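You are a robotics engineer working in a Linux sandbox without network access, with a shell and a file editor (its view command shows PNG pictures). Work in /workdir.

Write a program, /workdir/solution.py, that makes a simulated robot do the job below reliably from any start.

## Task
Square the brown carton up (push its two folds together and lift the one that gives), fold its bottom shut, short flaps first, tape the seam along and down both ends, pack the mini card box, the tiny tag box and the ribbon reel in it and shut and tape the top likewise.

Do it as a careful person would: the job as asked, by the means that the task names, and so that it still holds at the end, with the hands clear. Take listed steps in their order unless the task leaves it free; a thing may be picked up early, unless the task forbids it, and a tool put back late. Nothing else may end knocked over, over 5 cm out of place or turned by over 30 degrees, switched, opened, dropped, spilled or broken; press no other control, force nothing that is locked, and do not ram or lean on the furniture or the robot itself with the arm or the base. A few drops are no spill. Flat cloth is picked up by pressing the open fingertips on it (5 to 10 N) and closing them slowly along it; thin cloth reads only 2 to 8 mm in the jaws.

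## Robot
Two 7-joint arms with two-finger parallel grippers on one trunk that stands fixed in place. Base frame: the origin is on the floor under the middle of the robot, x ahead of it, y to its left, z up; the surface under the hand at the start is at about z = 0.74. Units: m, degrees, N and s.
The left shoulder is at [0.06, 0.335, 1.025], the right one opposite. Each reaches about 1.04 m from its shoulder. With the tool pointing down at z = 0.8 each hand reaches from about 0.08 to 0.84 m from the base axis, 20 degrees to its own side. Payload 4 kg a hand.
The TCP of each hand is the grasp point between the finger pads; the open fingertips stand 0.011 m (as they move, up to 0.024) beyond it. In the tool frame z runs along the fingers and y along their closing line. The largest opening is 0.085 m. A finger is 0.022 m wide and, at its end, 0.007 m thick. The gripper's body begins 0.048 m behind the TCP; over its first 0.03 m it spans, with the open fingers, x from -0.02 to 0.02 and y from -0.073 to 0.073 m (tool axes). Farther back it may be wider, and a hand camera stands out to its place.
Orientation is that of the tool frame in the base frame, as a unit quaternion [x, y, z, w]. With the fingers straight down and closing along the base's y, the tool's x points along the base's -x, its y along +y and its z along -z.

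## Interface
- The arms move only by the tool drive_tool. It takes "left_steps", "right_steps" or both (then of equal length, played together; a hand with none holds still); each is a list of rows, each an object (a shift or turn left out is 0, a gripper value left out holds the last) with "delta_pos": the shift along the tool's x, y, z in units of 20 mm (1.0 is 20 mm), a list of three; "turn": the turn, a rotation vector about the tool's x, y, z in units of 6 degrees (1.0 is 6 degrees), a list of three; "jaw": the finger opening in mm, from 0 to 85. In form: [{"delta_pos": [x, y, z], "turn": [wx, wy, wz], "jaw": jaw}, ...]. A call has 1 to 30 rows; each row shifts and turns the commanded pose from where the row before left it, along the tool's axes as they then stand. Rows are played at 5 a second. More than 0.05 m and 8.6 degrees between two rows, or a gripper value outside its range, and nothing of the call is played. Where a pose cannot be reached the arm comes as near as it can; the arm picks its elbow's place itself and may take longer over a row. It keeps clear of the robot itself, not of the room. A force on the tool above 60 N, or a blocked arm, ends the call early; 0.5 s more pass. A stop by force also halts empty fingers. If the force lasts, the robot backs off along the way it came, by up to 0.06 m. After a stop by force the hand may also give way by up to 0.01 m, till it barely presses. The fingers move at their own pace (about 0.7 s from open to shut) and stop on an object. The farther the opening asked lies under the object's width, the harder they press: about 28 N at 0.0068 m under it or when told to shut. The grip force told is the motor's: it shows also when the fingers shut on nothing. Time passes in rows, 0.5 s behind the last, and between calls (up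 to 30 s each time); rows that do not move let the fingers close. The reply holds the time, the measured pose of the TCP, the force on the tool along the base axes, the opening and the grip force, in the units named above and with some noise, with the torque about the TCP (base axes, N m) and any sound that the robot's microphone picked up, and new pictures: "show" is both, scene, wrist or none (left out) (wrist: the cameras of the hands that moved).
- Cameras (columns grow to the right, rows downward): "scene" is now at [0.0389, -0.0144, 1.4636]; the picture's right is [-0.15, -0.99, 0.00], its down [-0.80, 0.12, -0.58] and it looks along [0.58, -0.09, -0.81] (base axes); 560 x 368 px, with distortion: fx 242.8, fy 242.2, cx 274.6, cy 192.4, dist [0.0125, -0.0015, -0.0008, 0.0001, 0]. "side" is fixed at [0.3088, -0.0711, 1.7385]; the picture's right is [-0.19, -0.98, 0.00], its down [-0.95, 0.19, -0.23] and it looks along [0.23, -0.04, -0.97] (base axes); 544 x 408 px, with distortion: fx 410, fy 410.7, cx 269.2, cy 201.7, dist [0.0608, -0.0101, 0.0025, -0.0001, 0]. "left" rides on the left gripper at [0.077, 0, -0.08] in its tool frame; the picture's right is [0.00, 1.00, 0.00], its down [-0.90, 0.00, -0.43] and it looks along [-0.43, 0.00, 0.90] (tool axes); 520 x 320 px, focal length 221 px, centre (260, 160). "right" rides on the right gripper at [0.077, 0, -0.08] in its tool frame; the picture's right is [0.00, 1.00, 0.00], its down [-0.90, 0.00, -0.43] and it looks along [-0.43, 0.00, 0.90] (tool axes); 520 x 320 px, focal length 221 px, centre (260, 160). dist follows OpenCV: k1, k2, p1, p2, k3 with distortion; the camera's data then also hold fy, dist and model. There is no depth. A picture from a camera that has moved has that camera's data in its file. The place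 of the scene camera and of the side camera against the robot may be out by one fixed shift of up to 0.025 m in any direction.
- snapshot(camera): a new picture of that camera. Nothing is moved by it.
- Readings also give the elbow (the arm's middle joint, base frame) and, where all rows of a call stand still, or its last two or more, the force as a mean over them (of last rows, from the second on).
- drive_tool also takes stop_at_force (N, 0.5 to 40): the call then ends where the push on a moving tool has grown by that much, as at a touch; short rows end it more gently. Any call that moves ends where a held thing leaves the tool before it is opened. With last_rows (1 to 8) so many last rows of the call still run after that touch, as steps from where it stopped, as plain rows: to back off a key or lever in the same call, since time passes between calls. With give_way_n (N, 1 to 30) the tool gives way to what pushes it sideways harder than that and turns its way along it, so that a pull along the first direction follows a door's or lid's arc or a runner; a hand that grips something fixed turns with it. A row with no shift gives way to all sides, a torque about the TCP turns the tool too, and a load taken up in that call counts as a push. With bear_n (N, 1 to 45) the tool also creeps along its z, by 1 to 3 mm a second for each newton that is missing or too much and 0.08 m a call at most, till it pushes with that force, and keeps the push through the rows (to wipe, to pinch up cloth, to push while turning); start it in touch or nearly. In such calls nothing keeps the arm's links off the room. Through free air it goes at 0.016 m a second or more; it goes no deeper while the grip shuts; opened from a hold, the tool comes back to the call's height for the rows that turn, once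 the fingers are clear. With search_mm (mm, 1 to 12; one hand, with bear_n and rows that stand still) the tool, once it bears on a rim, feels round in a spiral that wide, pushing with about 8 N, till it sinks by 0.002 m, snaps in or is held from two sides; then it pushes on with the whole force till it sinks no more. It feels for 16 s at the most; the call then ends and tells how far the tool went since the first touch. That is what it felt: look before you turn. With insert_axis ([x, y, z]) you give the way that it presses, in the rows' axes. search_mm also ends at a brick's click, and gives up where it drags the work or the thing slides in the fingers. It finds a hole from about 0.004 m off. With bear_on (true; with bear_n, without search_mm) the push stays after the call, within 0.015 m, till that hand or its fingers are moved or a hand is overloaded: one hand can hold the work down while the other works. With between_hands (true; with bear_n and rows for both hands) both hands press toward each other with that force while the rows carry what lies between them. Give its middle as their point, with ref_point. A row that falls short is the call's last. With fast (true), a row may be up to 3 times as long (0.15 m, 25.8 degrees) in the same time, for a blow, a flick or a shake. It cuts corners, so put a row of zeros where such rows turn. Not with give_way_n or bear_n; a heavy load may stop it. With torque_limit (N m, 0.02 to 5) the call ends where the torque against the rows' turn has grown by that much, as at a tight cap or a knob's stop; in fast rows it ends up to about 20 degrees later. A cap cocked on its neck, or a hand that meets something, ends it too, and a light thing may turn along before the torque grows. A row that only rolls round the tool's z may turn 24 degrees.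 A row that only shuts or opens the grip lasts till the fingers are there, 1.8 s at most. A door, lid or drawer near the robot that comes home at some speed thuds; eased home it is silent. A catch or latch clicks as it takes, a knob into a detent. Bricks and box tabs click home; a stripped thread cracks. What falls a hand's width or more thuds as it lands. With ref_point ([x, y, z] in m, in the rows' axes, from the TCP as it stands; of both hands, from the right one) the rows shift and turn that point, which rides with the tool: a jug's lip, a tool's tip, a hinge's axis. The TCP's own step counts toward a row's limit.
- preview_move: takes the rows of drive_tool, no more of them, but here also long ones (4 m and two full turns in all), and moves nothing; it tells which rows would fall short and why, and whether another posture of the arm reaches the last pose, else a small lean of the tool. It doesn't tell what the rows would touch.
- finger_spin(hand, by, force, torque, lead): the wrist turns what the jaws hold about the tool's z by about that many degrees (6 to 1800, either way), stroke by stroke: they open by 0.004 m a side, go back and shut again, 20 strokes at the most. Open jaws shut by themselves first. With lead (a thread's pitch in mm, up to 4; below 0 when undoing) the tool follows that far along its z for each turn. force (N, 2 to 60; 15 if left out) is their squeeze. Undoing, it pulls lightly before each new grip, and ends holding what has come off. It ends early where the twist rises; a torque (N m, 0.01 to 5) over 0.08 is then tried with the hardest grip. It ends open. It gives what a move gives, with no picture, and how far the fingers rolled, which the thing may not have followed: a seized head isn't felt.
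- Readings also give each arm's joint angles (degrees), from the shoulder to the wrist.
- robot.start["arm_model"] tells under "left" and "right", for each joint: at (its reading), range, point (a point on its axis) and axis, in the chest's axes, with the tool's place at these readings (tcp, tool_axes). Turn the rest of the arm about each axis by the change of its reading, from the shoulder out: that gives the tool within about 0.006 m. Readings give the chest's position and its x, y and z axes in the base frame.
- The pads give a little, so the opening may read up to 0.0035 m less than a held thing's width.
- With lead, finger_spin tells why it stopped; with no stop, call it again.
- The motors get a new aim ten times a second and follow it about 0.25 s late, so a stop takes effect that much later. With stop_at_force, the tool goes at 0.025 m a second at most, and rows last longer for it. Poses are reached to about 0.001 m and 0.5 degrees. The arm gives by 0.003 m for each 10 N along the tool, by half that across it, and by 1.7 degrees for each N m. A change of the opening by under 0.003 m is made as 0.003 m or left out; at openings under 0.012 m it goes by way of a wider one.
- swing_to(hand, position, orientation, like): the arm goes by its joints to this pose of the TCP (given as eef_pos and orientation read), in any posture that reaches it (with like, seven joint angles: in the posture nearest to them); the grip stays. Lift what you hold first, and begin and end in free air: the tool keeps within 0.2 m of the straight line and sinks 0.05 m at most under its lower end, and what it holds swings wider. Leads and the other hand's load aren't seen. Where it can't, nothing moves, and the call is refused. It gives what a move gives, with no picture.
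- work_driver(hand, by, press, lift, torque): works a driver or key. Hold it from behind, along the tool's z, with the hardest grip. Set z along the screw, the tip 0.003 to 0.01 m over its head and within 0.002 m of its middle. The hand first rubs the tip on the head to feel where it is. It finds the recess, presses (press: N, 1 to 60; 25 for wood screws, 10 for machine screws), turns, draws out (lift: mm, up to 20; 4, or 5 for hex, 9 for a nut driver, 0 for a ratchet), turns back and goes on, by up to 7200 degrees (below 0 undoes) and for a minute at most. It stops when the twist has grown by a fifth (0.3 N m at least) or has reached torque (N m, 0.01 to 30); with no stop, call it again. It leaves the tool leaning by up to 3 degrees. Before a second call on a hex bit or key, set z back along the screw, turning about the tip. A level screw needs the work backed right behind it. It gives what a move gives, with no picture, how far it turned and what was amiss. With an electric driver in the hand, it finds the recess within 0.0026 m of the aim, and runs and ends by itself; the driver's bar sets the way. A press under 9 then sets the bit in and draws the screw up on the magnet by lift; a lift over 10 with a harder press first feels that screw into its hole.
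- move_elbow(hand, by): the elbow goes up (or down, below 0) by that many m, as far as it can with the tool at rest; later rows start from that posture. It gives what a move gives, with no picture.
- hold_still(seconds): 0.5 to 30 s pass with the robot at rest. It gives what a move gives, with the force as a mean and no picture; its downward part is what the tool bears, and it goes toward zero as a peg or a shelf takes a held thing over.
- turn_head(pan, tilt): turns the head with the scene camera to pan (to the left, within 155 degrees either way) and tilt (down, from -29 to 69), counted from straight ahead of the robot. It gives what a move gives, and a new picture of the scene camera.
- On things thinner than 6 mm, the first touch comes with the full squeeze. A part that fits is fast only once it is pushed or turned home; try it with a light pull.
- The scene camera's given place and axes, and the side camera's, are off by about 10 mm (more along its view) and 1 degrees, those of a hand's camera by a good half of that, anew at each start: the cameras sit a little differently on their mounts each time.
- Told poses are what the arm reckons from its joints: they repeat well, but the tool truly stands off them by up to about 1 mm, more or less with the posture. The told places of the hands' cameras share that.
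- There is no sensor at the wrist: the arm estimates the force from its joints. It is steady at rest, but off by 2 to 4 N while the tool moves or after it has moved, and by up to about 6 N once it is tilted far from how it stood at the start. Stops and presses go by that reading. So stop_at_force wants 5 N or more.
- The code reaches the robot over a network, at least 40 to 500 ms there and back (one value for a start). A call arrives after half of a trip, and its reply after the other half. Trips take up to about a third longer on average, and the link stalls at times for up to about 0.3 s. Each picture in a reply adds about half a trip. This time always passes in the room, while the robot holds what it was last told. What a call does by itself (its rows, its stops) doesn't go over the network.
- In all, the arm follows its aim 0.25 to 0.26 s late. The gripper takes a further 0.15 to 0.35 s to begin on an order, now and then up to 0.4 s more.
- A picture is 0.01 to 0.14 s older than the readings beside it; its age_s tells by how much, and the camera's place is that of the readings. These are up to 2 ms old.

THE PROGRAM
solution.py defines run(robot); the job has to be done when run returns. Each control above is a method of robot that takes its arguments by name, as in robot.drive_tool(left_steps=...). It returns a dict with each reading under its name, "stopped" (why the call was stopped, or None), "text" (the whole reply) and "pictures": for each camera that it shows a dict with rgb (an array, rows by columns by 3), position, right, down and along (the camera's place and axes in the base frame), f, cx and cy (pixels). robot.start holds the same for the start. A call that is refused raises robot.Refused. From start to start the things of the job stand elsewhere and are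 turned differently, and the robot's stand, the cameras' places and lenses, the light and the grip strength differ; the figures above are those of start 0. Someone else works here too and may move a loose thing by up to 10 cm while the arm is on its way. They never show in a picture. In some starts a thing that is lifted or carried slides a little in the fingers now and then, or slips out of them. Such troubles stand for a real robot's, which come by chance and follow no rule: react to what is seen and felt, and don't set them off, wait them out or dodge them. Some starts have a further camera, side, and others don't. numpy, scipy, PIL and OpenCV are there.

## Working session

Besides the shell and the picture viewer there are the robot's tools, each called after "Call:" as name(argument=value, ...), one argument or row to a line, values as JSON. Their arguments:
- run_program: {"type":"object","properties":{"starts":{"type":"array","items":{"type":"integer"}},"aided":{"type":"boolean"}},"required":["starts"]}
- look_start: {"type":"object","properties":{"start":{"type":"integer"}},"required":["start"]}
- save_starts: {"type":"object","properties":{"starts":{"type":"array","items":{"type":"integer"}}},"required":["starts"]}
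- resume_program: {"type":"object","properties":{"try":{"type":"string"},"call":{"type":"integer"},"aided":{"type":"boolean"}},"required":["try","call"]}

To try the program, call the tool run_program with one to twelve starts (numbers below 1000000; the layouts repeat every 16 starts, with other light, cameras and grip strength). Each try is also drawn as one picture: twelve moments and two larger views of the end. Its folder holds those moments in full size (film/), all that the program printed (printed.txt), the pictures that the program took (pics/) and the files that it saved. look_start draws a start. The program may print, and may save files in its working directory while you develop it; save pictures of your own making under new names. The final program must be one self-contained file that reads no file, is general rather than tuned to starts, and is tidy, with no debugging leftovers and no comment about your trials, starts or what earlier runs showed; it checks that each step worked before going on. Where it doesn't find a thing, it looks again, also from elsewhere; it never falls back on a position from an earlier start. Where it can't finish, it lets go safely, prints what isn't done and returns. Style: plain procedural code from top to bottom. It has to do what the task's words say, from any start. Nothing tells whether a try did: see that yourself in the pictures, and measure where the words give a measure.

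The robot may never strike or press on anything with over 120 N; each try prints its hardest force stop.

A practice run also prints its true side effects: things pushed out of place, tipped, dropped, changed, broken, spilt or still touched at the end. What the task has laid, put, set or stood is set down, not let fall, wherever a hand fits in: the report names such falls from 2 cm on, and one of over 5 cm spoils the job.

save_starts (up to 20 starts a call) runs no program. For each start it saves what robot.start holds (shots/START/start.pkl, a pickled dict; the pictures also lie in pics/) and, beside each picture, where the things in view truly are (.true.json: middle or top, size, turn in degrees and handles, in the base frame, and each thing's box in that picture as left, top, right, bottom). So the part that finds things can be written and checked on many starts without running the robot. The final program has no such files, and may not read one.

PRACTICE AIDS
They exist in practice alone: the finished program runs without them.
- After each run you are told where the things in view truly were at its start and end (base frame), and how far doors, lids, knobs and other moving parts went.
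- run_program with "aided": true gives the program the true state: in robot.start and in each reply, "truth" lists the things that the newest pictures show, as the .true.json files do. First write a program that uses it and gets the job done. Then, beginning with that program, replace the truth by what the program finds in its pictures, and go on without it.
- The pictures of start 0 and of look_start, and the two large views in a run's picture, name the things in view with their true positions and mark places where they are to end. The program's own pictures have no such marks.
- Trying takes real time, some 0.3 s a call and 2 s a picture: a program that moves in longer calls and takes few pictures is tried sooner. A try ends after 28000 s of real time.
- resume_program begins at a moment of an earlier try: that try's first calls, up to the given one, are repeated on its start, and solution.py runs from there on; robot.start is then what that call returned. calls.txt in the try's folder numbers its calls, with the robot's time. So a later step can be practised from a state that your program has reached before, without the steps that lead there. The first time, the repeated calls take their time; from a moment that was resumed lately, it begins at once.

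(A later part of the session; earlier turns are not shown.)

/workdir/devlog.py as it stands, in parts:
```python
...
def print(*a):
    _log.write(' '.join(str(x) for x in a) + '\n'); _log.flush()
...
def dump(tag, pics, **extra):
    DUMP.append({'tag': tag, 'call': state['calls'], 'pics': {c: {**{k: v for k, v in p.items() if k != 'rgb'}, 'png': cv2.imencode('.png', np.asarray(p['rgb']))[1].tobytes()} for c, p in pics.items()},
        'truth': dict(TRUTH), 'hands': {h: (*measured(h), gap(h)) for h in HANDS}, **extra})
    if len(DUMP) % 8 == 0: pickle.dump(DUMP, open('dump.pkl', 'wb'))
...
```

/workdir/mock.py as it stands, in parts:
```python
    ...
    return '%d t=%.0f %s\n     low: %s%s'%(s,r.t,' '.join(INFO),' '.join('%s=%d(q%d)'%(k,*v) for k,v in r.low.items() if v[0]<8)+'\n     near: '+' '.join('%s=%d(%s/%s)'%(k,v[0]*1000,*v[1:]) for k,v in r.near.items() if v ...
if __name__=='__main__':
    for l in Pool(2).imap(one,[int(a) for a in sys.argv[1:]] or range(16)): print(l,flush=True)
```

```bash
cd /workdir; cat $(ls -d runs/*/ | tail -1)log.txt | cut -c1-175 | grep -v "^    \|^$\|  File" | sed 's/stage\.//; s/\.reach:[0-9]*/>/'
```

```text
>> place [ 0.4947 -0.1759  0.    ] 194
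 #94 swing find_box.park> right [-75.  17. -45.  83.  12.  85.  30.] [-72.  17. -41.  83.  11.  85.  31.]
 #95 t292 find_box.park> r [ 0.36 -0.6   1.09] e [0 0 0] 0.3 F [-2  1  0] T [-0.2 -0.3  0.1] g44.0 q [-72  17 -41  83  11  85  31]
 #98 swing find_box> left [ 15.  13. -15.  95. -29.  50.  61.] [ 14.  13. -16.  95. -28.  49.  60.]
 #99 t304 find_box> l [ 0.454 -0.023  1.083] e [0 0 0] 0.4 F [3 1 5] T [ 0.4  0.4 -0.3] g84.8 q [ 14  13 -17  96 -28  48  61]
>> #101 t304 box inverted [ 0.499 -0.176] z0.854 y194 a79.8 d [ 4. -0.] 0 
 #102 t308 fold_short_flaps> r [ 0.624 -0.144  1.029] e [0 1 1] 0.3 F [0 1 0] T [-0.1  0.1 -0.1] g0.0 q [  4  47 -42  47  29  94 -19]
 #103 swing fold_short_flaps> left [ 64.  31. -15.  63.  33.  74. -98.] [ 65.  31. -13.  64.  31.  73. -97.]
 #104 t318 fold_short_flaps> l [ 0.365 -0.205  1.021] e [ 0  0 -1] 0.1 F [ 1 -3  2] T [0.6 0.3 0.2] g0.0 q [  65   33  -11   73   33   63 -103]
 #105 t320 fold_short_flaps:614 l [ 0.365 -0.205  0.962] e [0 0 0] 0.1 F [ 0 -2  3] T [0.4 0.2 0.1] g0.0 q [  65   36  -11   80   37   56 -109]
 #105 t320 fold_short_flaps:614 r [ 0.623 -0.145  0.968] e [-1  0  0] 0.2 F [ 1  1 -1] T [-0.2  0.1  0.1] g0.0 q [  2  48 -41  57  30  84 -21]
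 #106 t325 fold_short_flaps:615 l [ 0.437 -0.192  0.879] e [1 0 0] 0.3 F [ 3 -2  5] T [0.4 0.4 0.1] g0.0 q [ 58  51 -12  62  31  67 -91]
 #106 t325 fold_short_flaps:615 r [ 0.553 -0.162  0.876] e [-1  0  0] 0.3 F [-1  1  2] T [-0.3  0.2  0. ] g0.0 q [ -4  45 -42  84  32  64 -29]
 #108 t345 fold_short_flaps:617 l [ 0.432 -0.195  1.012] e [ 0 -1  0] 0.3 F [ 3 -2  2] T [ 0.4  0.6 -0. ] g0.0 q [ 58  37 -12  68  33  64 -96]
 #108 t345 fold_short_flaps:617 r [ 0.56  -0.16   1.016] e [-1  0  0] 0.2 F [1 2 0] T [-0.3  0.  -0.2] g0.0 q [ -4  38 -45  68  26  84 -23]
 #109 t349 find_box.park> r [ 0.36 -0.6   1.09] e [0 0 0] 0.3 F [ 0  1 -2] T [-0.   0.1 -0.1] g0.0 q [-72  17 -41  83  11  85  31]
 #110 t350 find_box> l [ 0.432 -0.195  1.09 ] e [0 0 0] 0.3 F [ 2 -2  2] T [0.6 0.4 0.1] g0.0 q [ 58  35 -13  57  30  75 -89]
 #111 swing find_box> left [ 15.  14. -15.  94. -29.  50.  61.] [ 14.  14. -16.  94. -28.  50.  60.]
 #112 t359 find_box> l [ 0.458 -0.022  1.084] e [0 0 0] 0.2 F [ 1 -2  2] T [0.4 0.1 0. ] g84.8 q [ 14  14 -16  95 -29  49  61]
>> #114 t359 box inverted [ 0.496 -0.179] z0.854 y194 a88.0 d [-4. -3.] 0 lb=86 rb=92
 #115 swing fold_long_flaps> left [  26.   22.  -14.   78.  -11.   62. -138.] [  27.   21.  -12.   78.  -12.   62. -138.]
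 #116 t372 fold_long_flaps> l [ 0.467 -0.062  1.021] e [1 1 0] 0.2 F [1 0 3] T [ 0.3  0.2 -0. ] g0.0 q [  27   24  -12   87  -13   51 -134]
 #117 t375 fold_long_flaps> r [ 0.525 -0.295  1.021] e [0 0 0] 0.3 F [1 2 1] T [-0.3  0.  -0.2] g0.0 q [-22  30 -18  77 -15  82 -68]
 #118 t376 fold_long_flaps:633 l [ 0.47  -0.073  0.961] e [1 0 0] 0.2 F [ 1 -1  4] T [0.3 0.2 0.1] g0.0 q [  28   28  -12   92  -14   41 -132]
 #118 t376 fold_long_flaps:633 r [ 0.522 -0.286  0.96 ] e [ 0  0 -1] 0.3 F [2 3 0] T [-0.4  0.   0.2] g0.0 q [-20  33 -18  85 -15  73 -65]
 #119 t381 fold_long_flaps:634 l [ 0.491 -0.156  0.928] e [1 0 4] 0.4 F [1 2 9] T [0.5 0.1 0.1] g0.0 q [  36   39  -10   80  -10   41 -140]
 #119 t381 fold_long_flaps:634 r [ 0.503 -0.203  0.928] e [ 1 -1  3] 0.2 F [ 0 -1  7] T [-0.4 -0.  -0.1] g0.0 q [-12  32 -18  94 -17  61 -71]
 #121 t416 fold_long_flaps:636 l [ 0.454 -0.014  1.042] e [0 1 0] 0.2 F [ 1 -3  1] T [ 0.6  0.2 -0.3] g0.0 q [  22   18  -12   92  -16   53 -129]
 #121 t416 fold_long_flaps:636 r [ 0.537 -0.345  1.041] e [ 0 -1  0] 0.1 F [2 0 0] T [-0.1  0.2 -0.1] g0.0 q [-24  33 -16  69 -14  90 -64]
 #122 t417 find_box.park> r [ 0.536 -0.346  1.091] e [ 0 -1  1] 0.1 F [2 3 0] T [-0.4  0.1 -0.1] g0.0 q [-24  32 -16  62 -15  98 -67]
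 #123 swing find_box.park> right [-75.  17. -45.  83.  12.  85.  30.] [-72.  17. -41.  83.  10.  84.  31.]
 #124 t423 find_box.park> r [ 0.36 -0.6   1.09] e [0 0 0] 0.3 F [1 2 0] T [-0.2  0.2  0. ] g0.0 q [-72  17 -41  83  11  84  32]
 #125 t424 find_box> l [ 0.455 -0.013  1.09 ] e [0 1 0] 0.3 F [2 0 3] T [ 0.3  0.3 -0.2] g0.0 q [  23   16  -11   85  -15   62 -132]
 #126 swing find_box> left [ 15.  13. -15.  95. -29.  50.  60.] [ 14.  14. -17.  95. -28.  49.  60.]
 #127 t436 find_box> l [ 0.455 -0.026  1.083] e [0 0 0] 0.1 F [ 2 -2  3] T [ 0.5  0.2 -0.1] g67.6 q [ 14  14 -17  96 -29  48  61]
>> #129 t436 box inverted [ 0.496 -0.179] z0.854 y194 a87.7 d [0. 0.] 0 bb=53 fb=53 lb=88 rb=92
 #130 t438 take_gun.find_gun> r [ 0.49  -0.501  0.963] e [0 0 0] 0.2 F [1 1 0] T [-0.1  0.2 -0. ] g85.3 q [-50  20 -36 105  18  45 -16]
>> gun [0.538, -0.52, 0.769] 5.0
 #132 t442 take_gun> r [ 0.5   -0.54   0.843] e [0 0 1] 0.3 F [1 1 0] T [-0.2  0.2 -0. ] g50.4 q [-48  43 -37  94  30  54   5]
 #133 t446 take_gun:688 r [ 0.5   -0.54   0.772] e [0 0 0] 0.1 F [1 2 0] T [-0.2  0.2  0.2] g50.4 q [-45  49 -32  97  34  45   2]
 #134 t448 take_gun.set_jaws:283 r [ 0.5   -0.54   0.772] e [0 0 0] 0.2 F [0 2 2] T [-0.2  0.4  0.2] g22.0 q [-45  49 -32  96  34  45   2]
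 #136 t452 take_gun:695 r [ 0.5   -0.541  0.893] e [0 0 1] 0.3 F [ 0  2 -5] T [-0.5  0.2 -0.3] g22.0 q [-49  39 -39  90  27  61   8]
 #138 t460 take_gun:696 r [ 0.42 -0.42  1.12] e [0 0 0] 0.1 F [ 1  6 -3] T [-0.3 -0.3 -0.6] g22.0 q [-68  47 -30  89 -47 108 -50]
 #139 t462 take_gun:698 r [ 0.42 -0.42  1.12] e [0 0 0] 0.1 F [ 3  6 -5] T [ 0.5 -0.6 -0.5] g22.0 q [-72  84 -51 101 -55 103 -42]
 #140 t464 take_gun:699 r [ 0.42 -0.42  1.12] e [-1  0  0] 0.3 F [ 2  3 -4] T [ 0.  -0.3 -0.3] g22.0 q [-76  53 -47  89 -41 100 -57]
>> #141 held [-0.045  -0.0169  0.0012] rot [ 0.5  9.8 -0.2] roller [ 0.389 -0.384  0.937]
 #142 t466 find_box> l [ 0.455 -0.026  1.083] e [0 0 0] 0.2 F [ 3 -2  3] T [ 0.3  0.4 -0.2] g85.3 q [ 14  14 -17  96 -28  48  61]
>> #144 t466 box inverted [ 0.496 -0.179] z0.854 y194 a87.7 d [0. 0.] 0 bb=53 fb=53 lb=88 rb=92
 #145 swing lay_tape> left [ 60.  40. -14.  47.  31.  92. -83.] [ 61.  39. -12.  46.  29.  92. -82.]
 #146 t475 lay_tape> l [ 0.421 -0.198  1.016] e [-1  0  0] 0.1 F [ 2 -2  3] T [0.3 0.5 0. ] g48.4 q [ 62  45 -10  49  30  84 -85]
 #147 t478 lay_tape:735 l [ 0.423 -0.198  0.926] e [1 0 6] 0.5 F [ 0 -2 12] T [0.3 0.2 0.2] g49.1 q [ 61  48 -11  61  32  71 -92]
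>> #149 t478 box inverted [ 0.497 -0.179] z0.854 y194 a87.6 d [1. 0.] 0 bb=89 fb=88 lb=90 rb=92
>> #150 held [-0.0452 -0.0166  0.0008] rot [0.5 9.6 0.1] roller [ 0.39  -0.384  0.936]
 #151 t484 lay_tape:740 r [ 0.676 -0.135  1.032] e [0 0 0] 0.4 F [ 3  4 -4] T [-0.2 -0.2  0. ] g22.0 q [-16  76 -42  30 -38 100 -87]
 #152 t486 lay_tape:741 r [ 0.656 -0.141  1.034] e [2 0 2] 1.4 F [ 6  3 -4] T [ 0.  -0.6 -0.1] g22.0 q [-20  73 -42  41 -38  96 -82]
 #154 t489 lay_tape:743 r [ 0.656 -0.141  1.078] e [1 0 0] 1.0 F [ 5  5 -4] T [-0.2 -0.7 -0. ] g22.0 q [-20  70 -42  38 -39  98 -86]
 #155 t491 lay_tape:744 r [ 0.652 -0.142  1.09 ] e [1 0 1] 0.4 F [ 4  5 -3] T [-0.1 -0.4 -0. ] g22.0 q [-20  68 -42  39 -40  99 -88]
 #156 t494 lay_tape:746 r [ 0.53  -0.17   1.098] e [0 1 3] 0.2 F [5 3 3] T [0.  0.  0.2] g22.4 q [-38  55 -48  76 -40  86 -67]
>> TEXT heard: rip, rip
 #157 t500 lay_tape:748 l [ 0.547 -0.1    0.939] e [0 0 1] 0.2 F [2 0 3] T [ 0.1  0.2 -0.2] g0.0 q [  0  45 -46  94  -7  19 -34]
 #158 t501 lay_tape:749 l [ 0.547 -0.1    0.921] e [ 0 -1  4] 0.2 F [-1  1  9] T [ 0.5  0.2 -0.1] g0.0 q [  0  47 -46  95  -7  16 -33]
>> #160 held [-0.0447 -0.0173  0.0006] rot [ 1.6  9.  -1.1] roller [ 0.494 -0.18   0.913]
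 #161 t504 lay_tape:753 r [ 0.442 -0.193  1.099] e [0 1 3] 0.2 F [5 5 7] T [-0.4 -0.1  0.2] g22.4 q [-48  49 -51  93 -40  85 -58]
>> TEXT heard: rip, rip
 #162 t510 lay_tape:754 r [ 0.252 -0.24   1.045] e [-1  0  0] 0.5 F [ 2  5 -4] T [-0.   0.  -0.2] g22.4 q [-86  55 -66 130 -26  68   8]
>> #163 held [-0.0449 -0.0172  0.0007] rot [ 0.4  9.2 -0.9] roller [ 0.387 -0.207  0.917]
 #164 t513 lay_tape:756 r [ 0.259 -0.239  1.016] e [ 0  0 -1] 0.3 F [ 3  4 -3] T [-0.5 -0.2  0. ] g22.4 q [-84  61 -62 130 -24  64  10]
 #165 t516 lay_tape:758 r [ 0.259 -0.238  0.965] e [0 1 0] 0.3 F [ 3  4 -3] T [-0.3 -0.2  0. ] g22.4 q [-81  67 -56 130 -19  59  14]
 #166 t517 lay_tape:761 r [ 0.282 -0.233  0.988] e [0 1 1] 0.4 F [ 2  3 -5] T [ 0.  -0.1 -0.2] g22.4 q [-76  62 -57 127 -24  62   4]
 #167 t519 lay_tape:761 r [ 0.302 -0.228  1.003] e [0 1 0] 0.3 F [ 2  4 -5] T [-0.1 -0.3 -0.3] g22.4 q [-72  58 -56 124 -28  65  -4]
 #168 t520 lay_tape:761 r [ 0.318 -0.224  1.014] e [-2  0  1] 0.2 F [-2  4 -2] T [-0.3  0.1 -0.1] g22.4 q [-69  55 -55 121 -31  68 -11]
 #170 t524 lay_tape:763 r [ 0.276 -0.235  1.013] e [0 0 1] 0.4 F [ 3  4 -5] T [ 0.  -0.1 -0. ] g22.4 q [-76  54 -55 127 -28  68  -6]
 #171 t527 lay_tape:764 r [ 0.419 -0.42   1.121] e [-1  0  1] 0.3 F [ 2  4 -3] T [-0.3 -0.2 -0.2] g22.0 q [-76  53 -47  88 -40 100 -57]
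>> TEXT heard: snap
 #172 t529 lay_tape:765 l [ 0.523 -0.003  1.024] e [0 0 1] 0.1 F [ 0 -1  2] T [ 0.4 -0.1  0. ] g0.0 q [-21  35 -58  99 -10  31 -31]
 #173 t535 put_gun_back:708 r [ 0.499 -0.54   1.024] e [0 0 2] 0.6 F [ 1  2 -4] T [-0.5  0.5 -0.1] g22.0 q [-57  37 -59  77  32  83   5]
 #174 t537 put_gun_back:709 r [ 0.499 -0.54   0.913] e [0 0 1] 0.5 F [ 1  1 -4] T [-0.3  0.5 -0.1] g22.0 q [-57  43 -55  89  37  68   0]
 #175 t541 put_gun_back:710 r [ 0.5   -0.541  0.773] e [ 0 -1  1] 0.2 F [ 1  1 -2] T [-0.2 -0.2 -0. ] g22.0 q [-53  54 -46  96  48  51  -8]
 #176 t542 put_gun_back.set_jaws:283 r [ 0.5   -0.541  0.773] e [0 0 1] 0.5 F [ 1  0 -1] T [-0.2 -0.  -0.1] g49.6 q [-52  54 -45  96  48  51  -8]
 #177 t544 put_gun_back:712 r [ 0.499 -0.54   0.894] e [0 0 2] 0.5 F [ 1  1 -1] T [-0.2  0.2 -0.1] g49.6 q [-56  44 -53  90  38  65  -1]
 #178 t545 find_box.park> r [ 0.499 -0.54   1.091] e [-1  0  1] 0.4 F [0 1 0] T [-0.2  0.2 -0. ] g49.6 q [-55  34 -59  66  29  94   8]
 #179 swing find_box.park> right [-75.  17. -45.  83.  12.  85.  30.] [-73.  17. -42.  83.  11.  85.  31.]
 #180 t548 find_box.park> r [ 0.36 -0.6   1.09] e [0 0 0] 0.3 F [2 2 1] T [-0.1  0.4 -0.1] g49.6 q [-72  17 -42  83  11  85  31]
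 #181 t550 find_box> l [ 0.523 -0.003  1.09 ] e [0 0 0] 0.2 F [ 2 -1  2] T [ 0.3  0.1 -0.2] g0.0 q [-22  30 -59  92 -12  41 -33]
 #182 swing find_box> left [ 15.  14. -15.  94. -29.  50.  60.] [ 14.  14. -16.  95. -28.  49.  60.]
 #183 t557 find_box> l [ 0.456 -0.026  1.083] e [ 0  0 -1] 0.3 F [ 1 -2  1] T [ 0.1  0.  -0. ] g85.3 q [ 14  14 -17  95 -29  48  61]
>> #185 t557 box inverted [ 0.512 -0.188] z0.854 y205 a87.7 d [15. -9.] 11 bb=90 fb=90 lb=90 rb=92
 #188 swing turn_over.carry> left [ 18.   9. -15. 110. 125. -28. -14.] [ 19.   9. -14. 110. 124. -28. -14.]
 #189 t569 turn_over.carry> l [ 0.452 -0.058  0.97 ] e [ 0  0 -1] 0.2 F [ 2 -2  3] T [ 0.6  0.3 -0.2] g0.0 q [ 16  22 -19 121  74 -20  44]
 #192 swing turn_over.carry> right [ -31.   52.  -40.   45.  164. -112.   20.] [ -30.   51.  -35.   45.  161. -113.   22.]
 #193 t584 turn_over.carry> r [ 0.573 -0.319  0.971] e [0 0 0] 0.4 F [2 2 0] T [-0.2 -0.   0. ] g0.0 q [ -28   58  -27   51  162 -103   32]
 #194 t585 turn_over.carry:530 l [ 0.462 -0.08   0.841] e [0 0 0] 0.3 F [ 1 -1  4] T [ 0.6  0.3 -0. ] g0.0 q [ 30  41  -3 123  42 -36  78]
 #194 t585 turn_over.carry:530 r [ 0.562 -0.296  0.841] e [-1  0  0] 0.4 F [2 4 0] T [-0.5 -0.1  0.1] g0.0 q [-24  64 -17  62 157 -89  44]
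 #195 t588 turn_over.carry:531 l [ 0.474 -0.105  0.84 ] e [-1  2 -1] 0.3 F [0 4 5] T [ 0.4  0.6 -0.2] g0.0 q [ 32  42  -4 119  41 -33  76]
 #195 t588 turn_over.carry:531 r [ 0.551 -0.271  0.842] e [ 2 -3  1] 0.5 F [ 5 -2  2] T [-0.5 -0.1  0. ] g0.0 q [-23  61 -17  68 156 -84  44]
 #198 t605 turn_over.carry:532 l [ 0.473 -0.087  0.842] e [ 0  3 -2] 0.2 F [1 4 3] T [ 0.3  0.3 -0.2] g0.0 q [  13   45  -21  115   63  -26 -106]
 #198 t605 turn_over.carry:532 r [ 0.518 -0.265  0.844] e [ 1 -3  0] 0.3 F [ 4 -1  0] T [-0.6  0.1  0.1] g0.0 q [ -12   53    9   87  133  -81 -120]
 #199 t608 turn_over.carry:533 l [ 0.47  -0.073  0.834] e [0 0 0] 0.2 F [ 1 -1  2] T [ 0.1 -0.1 -0. ] g0.0 q [  12   46  -19  117   62  -28 -102]
 #199 t608 turn_over.carry:533 r [ 0.521 -0.279  0.834] e [1 0 0] 0.3 F [2 2 0] T [-0.3  0.2 -0.2] g0.0 q [ -14   54   10   85  133  -82 -119]
 #200 t610 turn_over.carry:534 l [ 0.46  -0.036  0.986] e [0 1 0] 0.3 F [ 3 -2  1] T [ 0.2  0.3 -0.5] g0.0 q [  10   23  -16  115  104  -33 -153]
 #200 t610 turn_over.carry:534 r [ 0.53  -0.316  0.986] e [0 0 0] 0.3 F [0 3 1] T [-0.5 -0.3 -0.2] g0.0 q [ -16   44   12   74  136 -100 -131]
 #201 t611 find_box.park> r [ 0.529 -0.316  1.09 ] e [0 0 0] 0.3 F [2 4 0] T [-0.4 -0.  -0.1] g0.0 q [ -16   38   13   64  134 -112 -142]
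 #204 swing find_box.park> right [-75.  17. -45.  83.  12.  85.  30.] [-71.  16. -40.  83.  11.  84.  32.]
 #205 t624 find_box.park> r [ 0.36 -0.6   1.09] e [0 0 0] 0.1 F [0 2 1] T [-0.1  0.   0. ] g0.0 q [-71  16 -40  83  11  84  32]
 #206 t626 find_box> l [ 0.459 -0.036  1.089] e [ 0  1 -1] 0.2 F [3 2 2] T [ 0.2  0.4 -0.4] g0.0 q [  34   12   14  106  117  -49 -175]
 #209 swing find_box> left [ 15.  13. -15.  95. -29.  50.  61.] [ 14.  13. -16.  95. -29.  49.  60.]
 #210 t641 find_box> l [ 0.454 -0.022  1.038] e [ 0  0 -1] 0.0 F [ 2 -2  4] T [ 0.5  0.3 -0.2] g85.3 q [ 13  16 -18 102 -31  41  66]
>> #212 t641 box upright [ 0.496 -0.176] z0.788 y194 a92.3 d [1. 0.] 0 bb=90 fb=90 lb=90 rb=90
 #213 t642 spread_long_flaps> l [ 0.454 -0.022  1.09 ] e [0 0 0] 0.1 F [ 3 -1  1] T [ 0.   0.3 -0.2] g85.3 q [ 14  13 -17  95 -28  50  60]
 #214 swing spread_long_flaps> left [  34.   31.  -13.   59.   -1.   77. -149.] [  35.   31.  -11.   60.   -2.   77. -148.]
 #215 t655 spread_long_flaps> l [ 0.476 -0.094  0.988] e [ 0  0 -1] 0.1 F [1 0 2] T [-0.   0.2 -0. ] g0.0 q [  35   33  -10   74   -3   60 -146]
 #216 t658 spread_long_flaps> r [ 0.516 -0.256  0.988] e [ 0  0 -1] 0.2 F [1 1 1] T [-0.3 -0.  -0.1] g0.0 q [  0  26   2  86 -16  73 -69]
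 #217 t660 spread_long_flaps:652 l [ 0.486 -0.135  0.908] e [0 0 0] 0.1 F [ 0 -1  2] T [0.1 0.1 0. ] g0.0 q [  38   42  -11   74   -1   52 -149]
 #217 t660 spread_long_flaps:652 r [ 0.506 -0.216  0.908] e [0 0 0] 0.3 F [0 2 0] T [-0.4 -0.1  0. ] g0.0 q [  5  30   0  95 -18  58 -70]
 #218 t662 spread_long_flaps:653 l [ 0.472 -0.08   0.894] e [ 1 -3  4] 0.6 F [ 2 -6  6] T [ 0.1 -0.1  0. ] g0.0 q [  33   37  -12   87   -2   44 -144]
 #218 t662 spread_long_flaps:653 r [ 0.52  -0.273  0.892] e [-1  1  2] 0.4 F [-2  5  4] T [-0.3  0.1  0.1] g0.0 q [ -2  33   1  94 -18  59 -63]
 #220 t669 spread_long_flaps:655 l [ 0.456 -0.016  1.028] e [-1  0  0] 0.0 F [ 3 -2  3] T [ 0.4  0.3 -0.1] g0.0 q [  27   23  -12   83   -5   62 -140]
 #220 t669 spread_long_flaps:655 r [ 0.536 -0.334  1.028] e [1 0 0] 0.2 F [1 3 2] T [-0.5  0.2 -0.1] g0.0 q [ -7  28   5  76 -16  84 -62]
 #221 t670 find_box.park> r [ 0.535 -0.335  1.09 ] e [ 0 -1  0] 0.3 F [ 2  2 -1] T [-0.2  0.2 -0.2] g0.0 q [ -7  26   5  66 -16  94 -65]
 #222 swing find_box.park> right [-75.  17. -45.  83.  12.  85.  30.] [-73.  17. -42.  83.  11.  84.  31.]
 #223 t676 find_box.park> r [ 0.36 -0.6   1.09] e [0 0 0] 0.2 F [ 0  1 -1] T [-0.1  0.1 -0.2] g0.0 q [-73  17 -42  83  11  84  31]
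 #224 t678 find_box> l [ 0.456 -0.016  1.089] e [ 0  1 -1] 0.2 F [ 1 -2  2] T [ 0.2  0.2 -0.2] g0.0 q [  28   21  -11   74   -5   73 -141]
 #225 swing find_box> left [ 15.  13. -15.  95. -29.  50.  61.] [ 13.  13. -18.  95. -28.  50.  61.]
 #226 t690 find_box> l [ 0.455 -0.022  1.038] e [0 0 0] 0.3 F [ 2 -2  4] T [ 0.4  0.3 -0.1] g77.6 q [ 12  16 -19 101 -31  41  66]
>> #228 t690 box upright [ 0.496 -0.176] z0.788 y194 a92.3 d [0. 0.] 0 bb=90 bt=-23 fb=90 ft=-25 lb=90 rb=90
 #229 t693 pack.find_item> l [0.566 0.109 0.9  ] e [ 0  0 -1] 0.2 F [0 0 4] T [ 0.2  0.3 -0. ] g85.3 q [ 23  26   0 111   0  13   1]
>> item card [0.633, 0.079, 0.756] y9 t0 | tag [0.503, 0.1, 0.754] y144 t0 | reel [0.764, 0.078, 0.753] y-167 t0 | tape [0.54, -0.52, 0.769] y5 t0
 #231 t695 pack> l [0.565 0.11  1.09 ] e [-1  0  0] 0.2 F [ 1 -1  2] T [ 0.1  0.2 -0.1] g85.3 q [25 13  2 91 -1 47  2]
 #232 swing pack> left [ 22.  37. -15.  49.  18.  85. -42.] [ 22.  37. -13.  49.  17.  84. -41.]
 #233 t700 pack> l [0.629 0.078 0.83 ] e [0 0 0] 0.1 F [ 0 -2  1] T [0.3 0.  0. ] g79.2 q [ 23  47  -9  79  22  45 -52]
 #234 t703 pack:792 l [0.629 0.078 0.769] e [ 0  0 -1] 0.1 F [ 0 -2  3] T [0.3 0.2 0.1] g79.2 q [ 24  52  -7  81  23  38 -54]
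 #235 t705 pack.set_jaws:283 l [0.629 0.078 0.77 ] e [0 0 0] 0.1 F [ 0 -2  3] T [0.3 0.1 0.1] g54.5 q [ 24  52  -7  81  23  38 -54]
 #237 t708 pack:796 l [0.629 0.078 0.82 ] e [0 0 0] 0.1 F [ 2 -2  2] T [0.4 0.5 0.1] g54.5 q [ 23  48  -8  80  22  43 -52]
 #238 t713 pack> l [ 0.526 -0.173  1.006] e [-1  0  0] 0.3 F [0 0 1] T [ 0.1  0.2 -0.1] g54.5 q [ 42  40 -25  66  41  60   4]
>> #240 t713 box upright [ 0.496 -0.176] z0.788 y194 a92.3 d [0. 0.] 0 bb=90 bt=-23 fb=90 ft=-25 lb=90 rb=90
 #241 t714 pack:801 l [ 0.526 -0.173  0.936] e [0 0 0] 0.1 F [-1 -3  2] T [ 0.4 -0.1  0.1] g54.5 q [ 44  44 -22  73  44  51  -2]
 #242 t721 pack:802 l [ 0.538 -0.171  0.788] e [ 0 -1  0] 0.1 F [ 2 -3  4] T [0.5 0.6 0.3] g54.5 q [ 46  55 -14  79  54  34 -15]
 #243 t722 pack.set_jaws:283 l [ 0.538 -0.171  0.788] e [ 0 -1  0] 0.1 F [ 3 -4  4] T [0.5 0.6 0.3] g68.7 q [ 46  55 -14  79  54  34 -15]
 #245 t726 pack:809 l [ 0.522 -0.166  0.818] e [ 0 -1 -1] 0.1 F [ 1 -2  2] T [0.3 0.3 0. ] g68.7 q [ 46  51 -15  82  52  36 -15]
 #246 t728 pack:810 l [ 0.522 -0.174  0.984] e [ 0  0 -2] 0.0 F [ 0 -3  0] T [ 0.3 -0.1  0.1] g68.7 q [ 43  41 -23  68  41  57   2]
 #247 t729 find_box.park> r [ 0.36 -0.6   1.09] e [0 0 0] 0.2 F [ 0  2 -1] T [-0.3  0.  -0. ] g0.0 q [-73  17 -42  83  11  84  31]
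 #248 t730 find_box> l [ 0.521 -0.174  1.088] e [ 0  0 -2] 0.2 F [ 1 -1  1] T [0.2 0.2 0.1] g68.7 q [ 44  38 -27  54  38  72  11]
 #249 swing find_box> left [ 15.  13. -15.  95. -29.  50.  61.] [ 13.  13. -17.  95. -29.  50.  60.]
 #250 t736 find_box> l [ 0.455 -0.022  1.038] e [0 0 0] 0.2 F [ 1 -2  3] T [0.4 0.2 0. ] g85.3 q [ 12  16 -19 101 -31  41  66]
>> #252 t736 box upright [ 0.496 -0.176] z0.788 y194 a92.3 d [0. 0.] 0 bb=90 bt=-23 fb=90 ft=-25 lb=90 rb=90
 #253 t740 pack.find_item> l [0.472 0.115 0.917] e [ 0 -1  1] 0.1 F [ 1 -1  4] T [ 0.2  0.2 -0. ] g85.3 q [ 24  21  -4 108   2  37  -2]
>> item card [0.554, -0.171, 0.763] y-75 t0 | tag [0.503, 0.1, 0.754] y144 t0 | reel [0.764, 0.078, 0.753] y-167 t0 | tape [0.54, -0.52, 0.769] y5 t0
 #255 t744 pack> l [0.5   0.102 0.826] e [ 0 -1  0] 0.3 F [-1 -2  4] T [0.2 0.1 0.2] g74.3 q [ 23  34  -4 109   0  23  10]
 #256 t747 pack:792 l [0.5   0.102 0.766] e [ 0 -1  0] 0.3 F [ 1 -2  3] T [0.3 0.2 0.2] g74.3 q [ 24  41  -4 111   0  14  10]
 #257 t748 pack.set_jaws:283 l [0.5   0.102 0.766] e [ 0 -1  0] 0.4 F [ 0 -2  3] T [0.2 0.2 0.1] g49.6 q [ 23  41  -4 111   1  14  10]
 #259 t751 pack:796 l [0.499 0.102 0.816] e [0 0 0] 0.3 F [-1 -2  1] T [ 0.2 -0.   0.1] g49.6 q [ 23  35  -4 110   0  22  10]
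 #260 t756 pack> l [ 0.466 -0.189  1.003] e [ 0 -1  1] 0.2 F [ 2 -1  0] T [ 0.   0.2 -0.2] g49.6 q [ 35  56 -17  33 -14  93  28]
>> #262 t756 box upright [ 0.496 -0.176] z0.788 y194 a92.3 d [0. 0.] 0 bb=90 bt=-23 fb=90 ft=-25 lb=90 rb=90
 #263 t758 pack:801 l [ 0.466 -0.188  0.93 ] e [ 0  0 -1] 0.2 F [ 1 -1  1] T [ 0.1  0.  -0.1] g49.6 q [ 33  57 -18  44 -14  82  32]
 #264 t764 pack:802 l [ 0.453 -0.192  0.782] e [ 0 -1 -1] 0.2 F [-3 -1  3] T [ 0.2 -0.5  0.2] g49.6 q [ 33  66 -18  55 -13  64  38]
 #265 t765 pack.set_jaws:283 l [ 0.453 -0.192  0.783] e [ 0 -1 -1] 0.2 F [-2 -2  2] T [ 0.2 -0.3 -0. ] g64.8 q [ 33  66 -18  55 -13  64  38]
 #267 t768 pack:809 l [ 0.465 -0.18   0.813] e [ 1 -1 -1] 0.2 F [0 1 0] T [-0.2 -0.1 -0.2] g64.8 q [ 32  63 -18  54 -13  67  38]
 #268 t770 pack:810 l [ 0.471 -0.188  0.981] e [ 0 -1  0] 0.2 F [ 2 -1  1] T [-0.   0.2 -0.3] g64.8 q [ 34  57 -18  35 -13  90  29]
 #269 t771 find_box.park> r [ 0.36 -0.6   1.09] e [0 0 0] 0.2 F [0 2 0] T [-0.5  0.  -0.1] g0.0 q [-73  17 -42  83  11  84  31]
 #270 t774 find_box> l [ 0.455 -0.023  1.037] e [ 0 -1 -1] 0.3 F [ 2 -1  4] T [0.4 0.2 0.1] g85.3 q [  9  17 -23 101 -29  41  64]
>> #272 t774 box upright [ 0.496 -0.176] z0.788 y194 a92.3 d [0. 0.] 0 bb=90 bt=-23 fb=90 ft=-25 lb=90 rb=90
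 #273 t778 pack.find_item> l [0.691 0.104 0.898] e [ 2 -1  0] 0.2 F [ 2 -1  4] T [0.3 0.5 0.1] g85.3 q [20 38  2 90 -4 20  4]
>> item card [0.554, -0.171, 0.763] y-75 t0 | tag [0.443, -0.199, 0.761] y104 t0 | reel [0.764, 0.078, 0.753] y-167 t0 | tape [0.54, -0.52, 0.769] y5 t0
 #275 t784 pack> l [0.764 0.081 0.824] e [ 0 -1  0] 0.2 F [ 0 -1  1] T [0.2 0.  0. ] g76.4 q [ 12  71 -10  26  -3  77  62]
 #276 t787 pack:792 l [0.764 0.081 0.763] e [ 1 -1 -1] 0.2 F [ 2 -2  3] T [0.5 0.2 0.2] g76.4 q [ 12  75 -10  30  -3  70  64]
 #277 t788 pack.set_jaws:283 l [0.764 0.081 0.764] e [ 1 -1  0] 0.2 F [ 2 -2  4] T [0.4 0.3 0.1] g47.2 q [ 12  75 -10  30  -3  70  64]
 #279 t790 pack:796 l [0.764 0.081 0.813] e [ 1 -1 -1] 0.2 F [ 2 -1  0] T [ 0.1  0.3 -0.2] g47.2 q [ 12  72 -10  26  -3  75  63]
>> ERROR Traceback (most recent call last):
<run_path>.Trouble: the ribbon reel isn't in the fingers
>> END real 588 s card [0.554, -0.171, 0.763] y-75 t0 | tag [0.443, -0.199, 0.761] y104 t0 | reel [0.844, 0.057, 0.753] y-167 t0 | tape [0.54, -0.52, 0.769] y5 t0 bb=90 bt=-23
```

```bash
cd /workdir; cat > dv.py <<'E'
import sys, pickle, cv2, numpy as np
def load(run):
    D = pickle.load(open(f'runs/{run}/dump.pkl', 'rb'))
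    for d in D:
        for p in d['pics'].values(): p['rgb'] = cv2.imdecode(np.frombuffer(p['png'], np.uint8), 1)
    return D
def sheet(imgs, cols, out, scale=1):
    imgs = [cv2.resize(i, None, fx=scale, fy=scale, interpolation=cv2.INTER_CUBIC if scale > 1 else cv2.INTER_AREA) for i in imgs]
    h = max(i.shape[0] for i in imgs); w = max(i.shape[1] for i in imgs)
    M = np.zeros((h * -(-len(imgs) // cols), w * cols, 3), np.uint8)
    for k, i in enumerate(imgs): M[k // cols * h:k // cols * h + i.shape[0], k % cols * w:k % cols * w + i.shape[1]] = i
    cv2.imwrite(out, M[..., ::-1])
if __name__ == '__main__':
    D = load(sys.argv[1])
    if len(sys.argv) == 2: print(' '.join('%d:%s#%d%s' % (i, d['tag'], d['call'], ''.join(c[0] for c in d['pics'])) for i, d in enumerate(D)))
    else:
        imgs = []
        for a in sys.argv[4:]:
            a, _, crop = a.partition('@'); c = {'s': 'scene', 'l': 'left', 'r': 'right'}[a[-1]]; i = D[int(a[:-1])]['pics'][c]['rgb'].copy()
            if crop: l, t, r, b = map(int, crop.split(',')); i = i[t:b, l:r].copy()
            cv2.putText(i, a, (3, 12), 0, .4, (255, 255, 0)); imgs.append(i)
        sheet(imgs, int(sys.argv[2]), 'tmp/v.png', float(sys.argv[3]))
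E
python3 dv.py 033_start0; python3 dv.py 033_start0 3 1 0s 0l 2l 6l 8l 10s 10l 11l 12s
```

```text
0:box#101sl 1:box#114sl 2:box#129sl 3:gun#131r 4:held#141r 5:box#144sl 6:box#149sl 7:held#150r 8:far#159l 9:held#160r 10:held#163r 11:box#185sl 12:box#212sl 13:box#228sl 14:item#230l 15:box#240sl 16:box#252sl 17:item#254l 18:box#262sl 19:box#272sl 20:item#274lTraceback (most recent call last):
  File "/workdir/dv.py", line 19, in <module>
    a, _, crop = a.partition('@'); c = {'s': 'scene', 'l': 'left', 'r': 'right'}[a[-1]]; i = D[int(a[:-1])]['pics'][c]['rgb'].copy()
                                                                                             ~~~~~~~~~~~~~~~~~~~~~~^^^
KeyError: 'scene'
```

View /workdir/tmp/v.png

```text
The path /workdir/tmp/v.png does not exist. Please provide a valid path.
```

```bash
cd /workdir; python3 dv.py 033_start0 3 1 0s 0l 2l 6l 8l 10r 11s 11l 12l 15l 19s 19l
```

```text
(no output)
```

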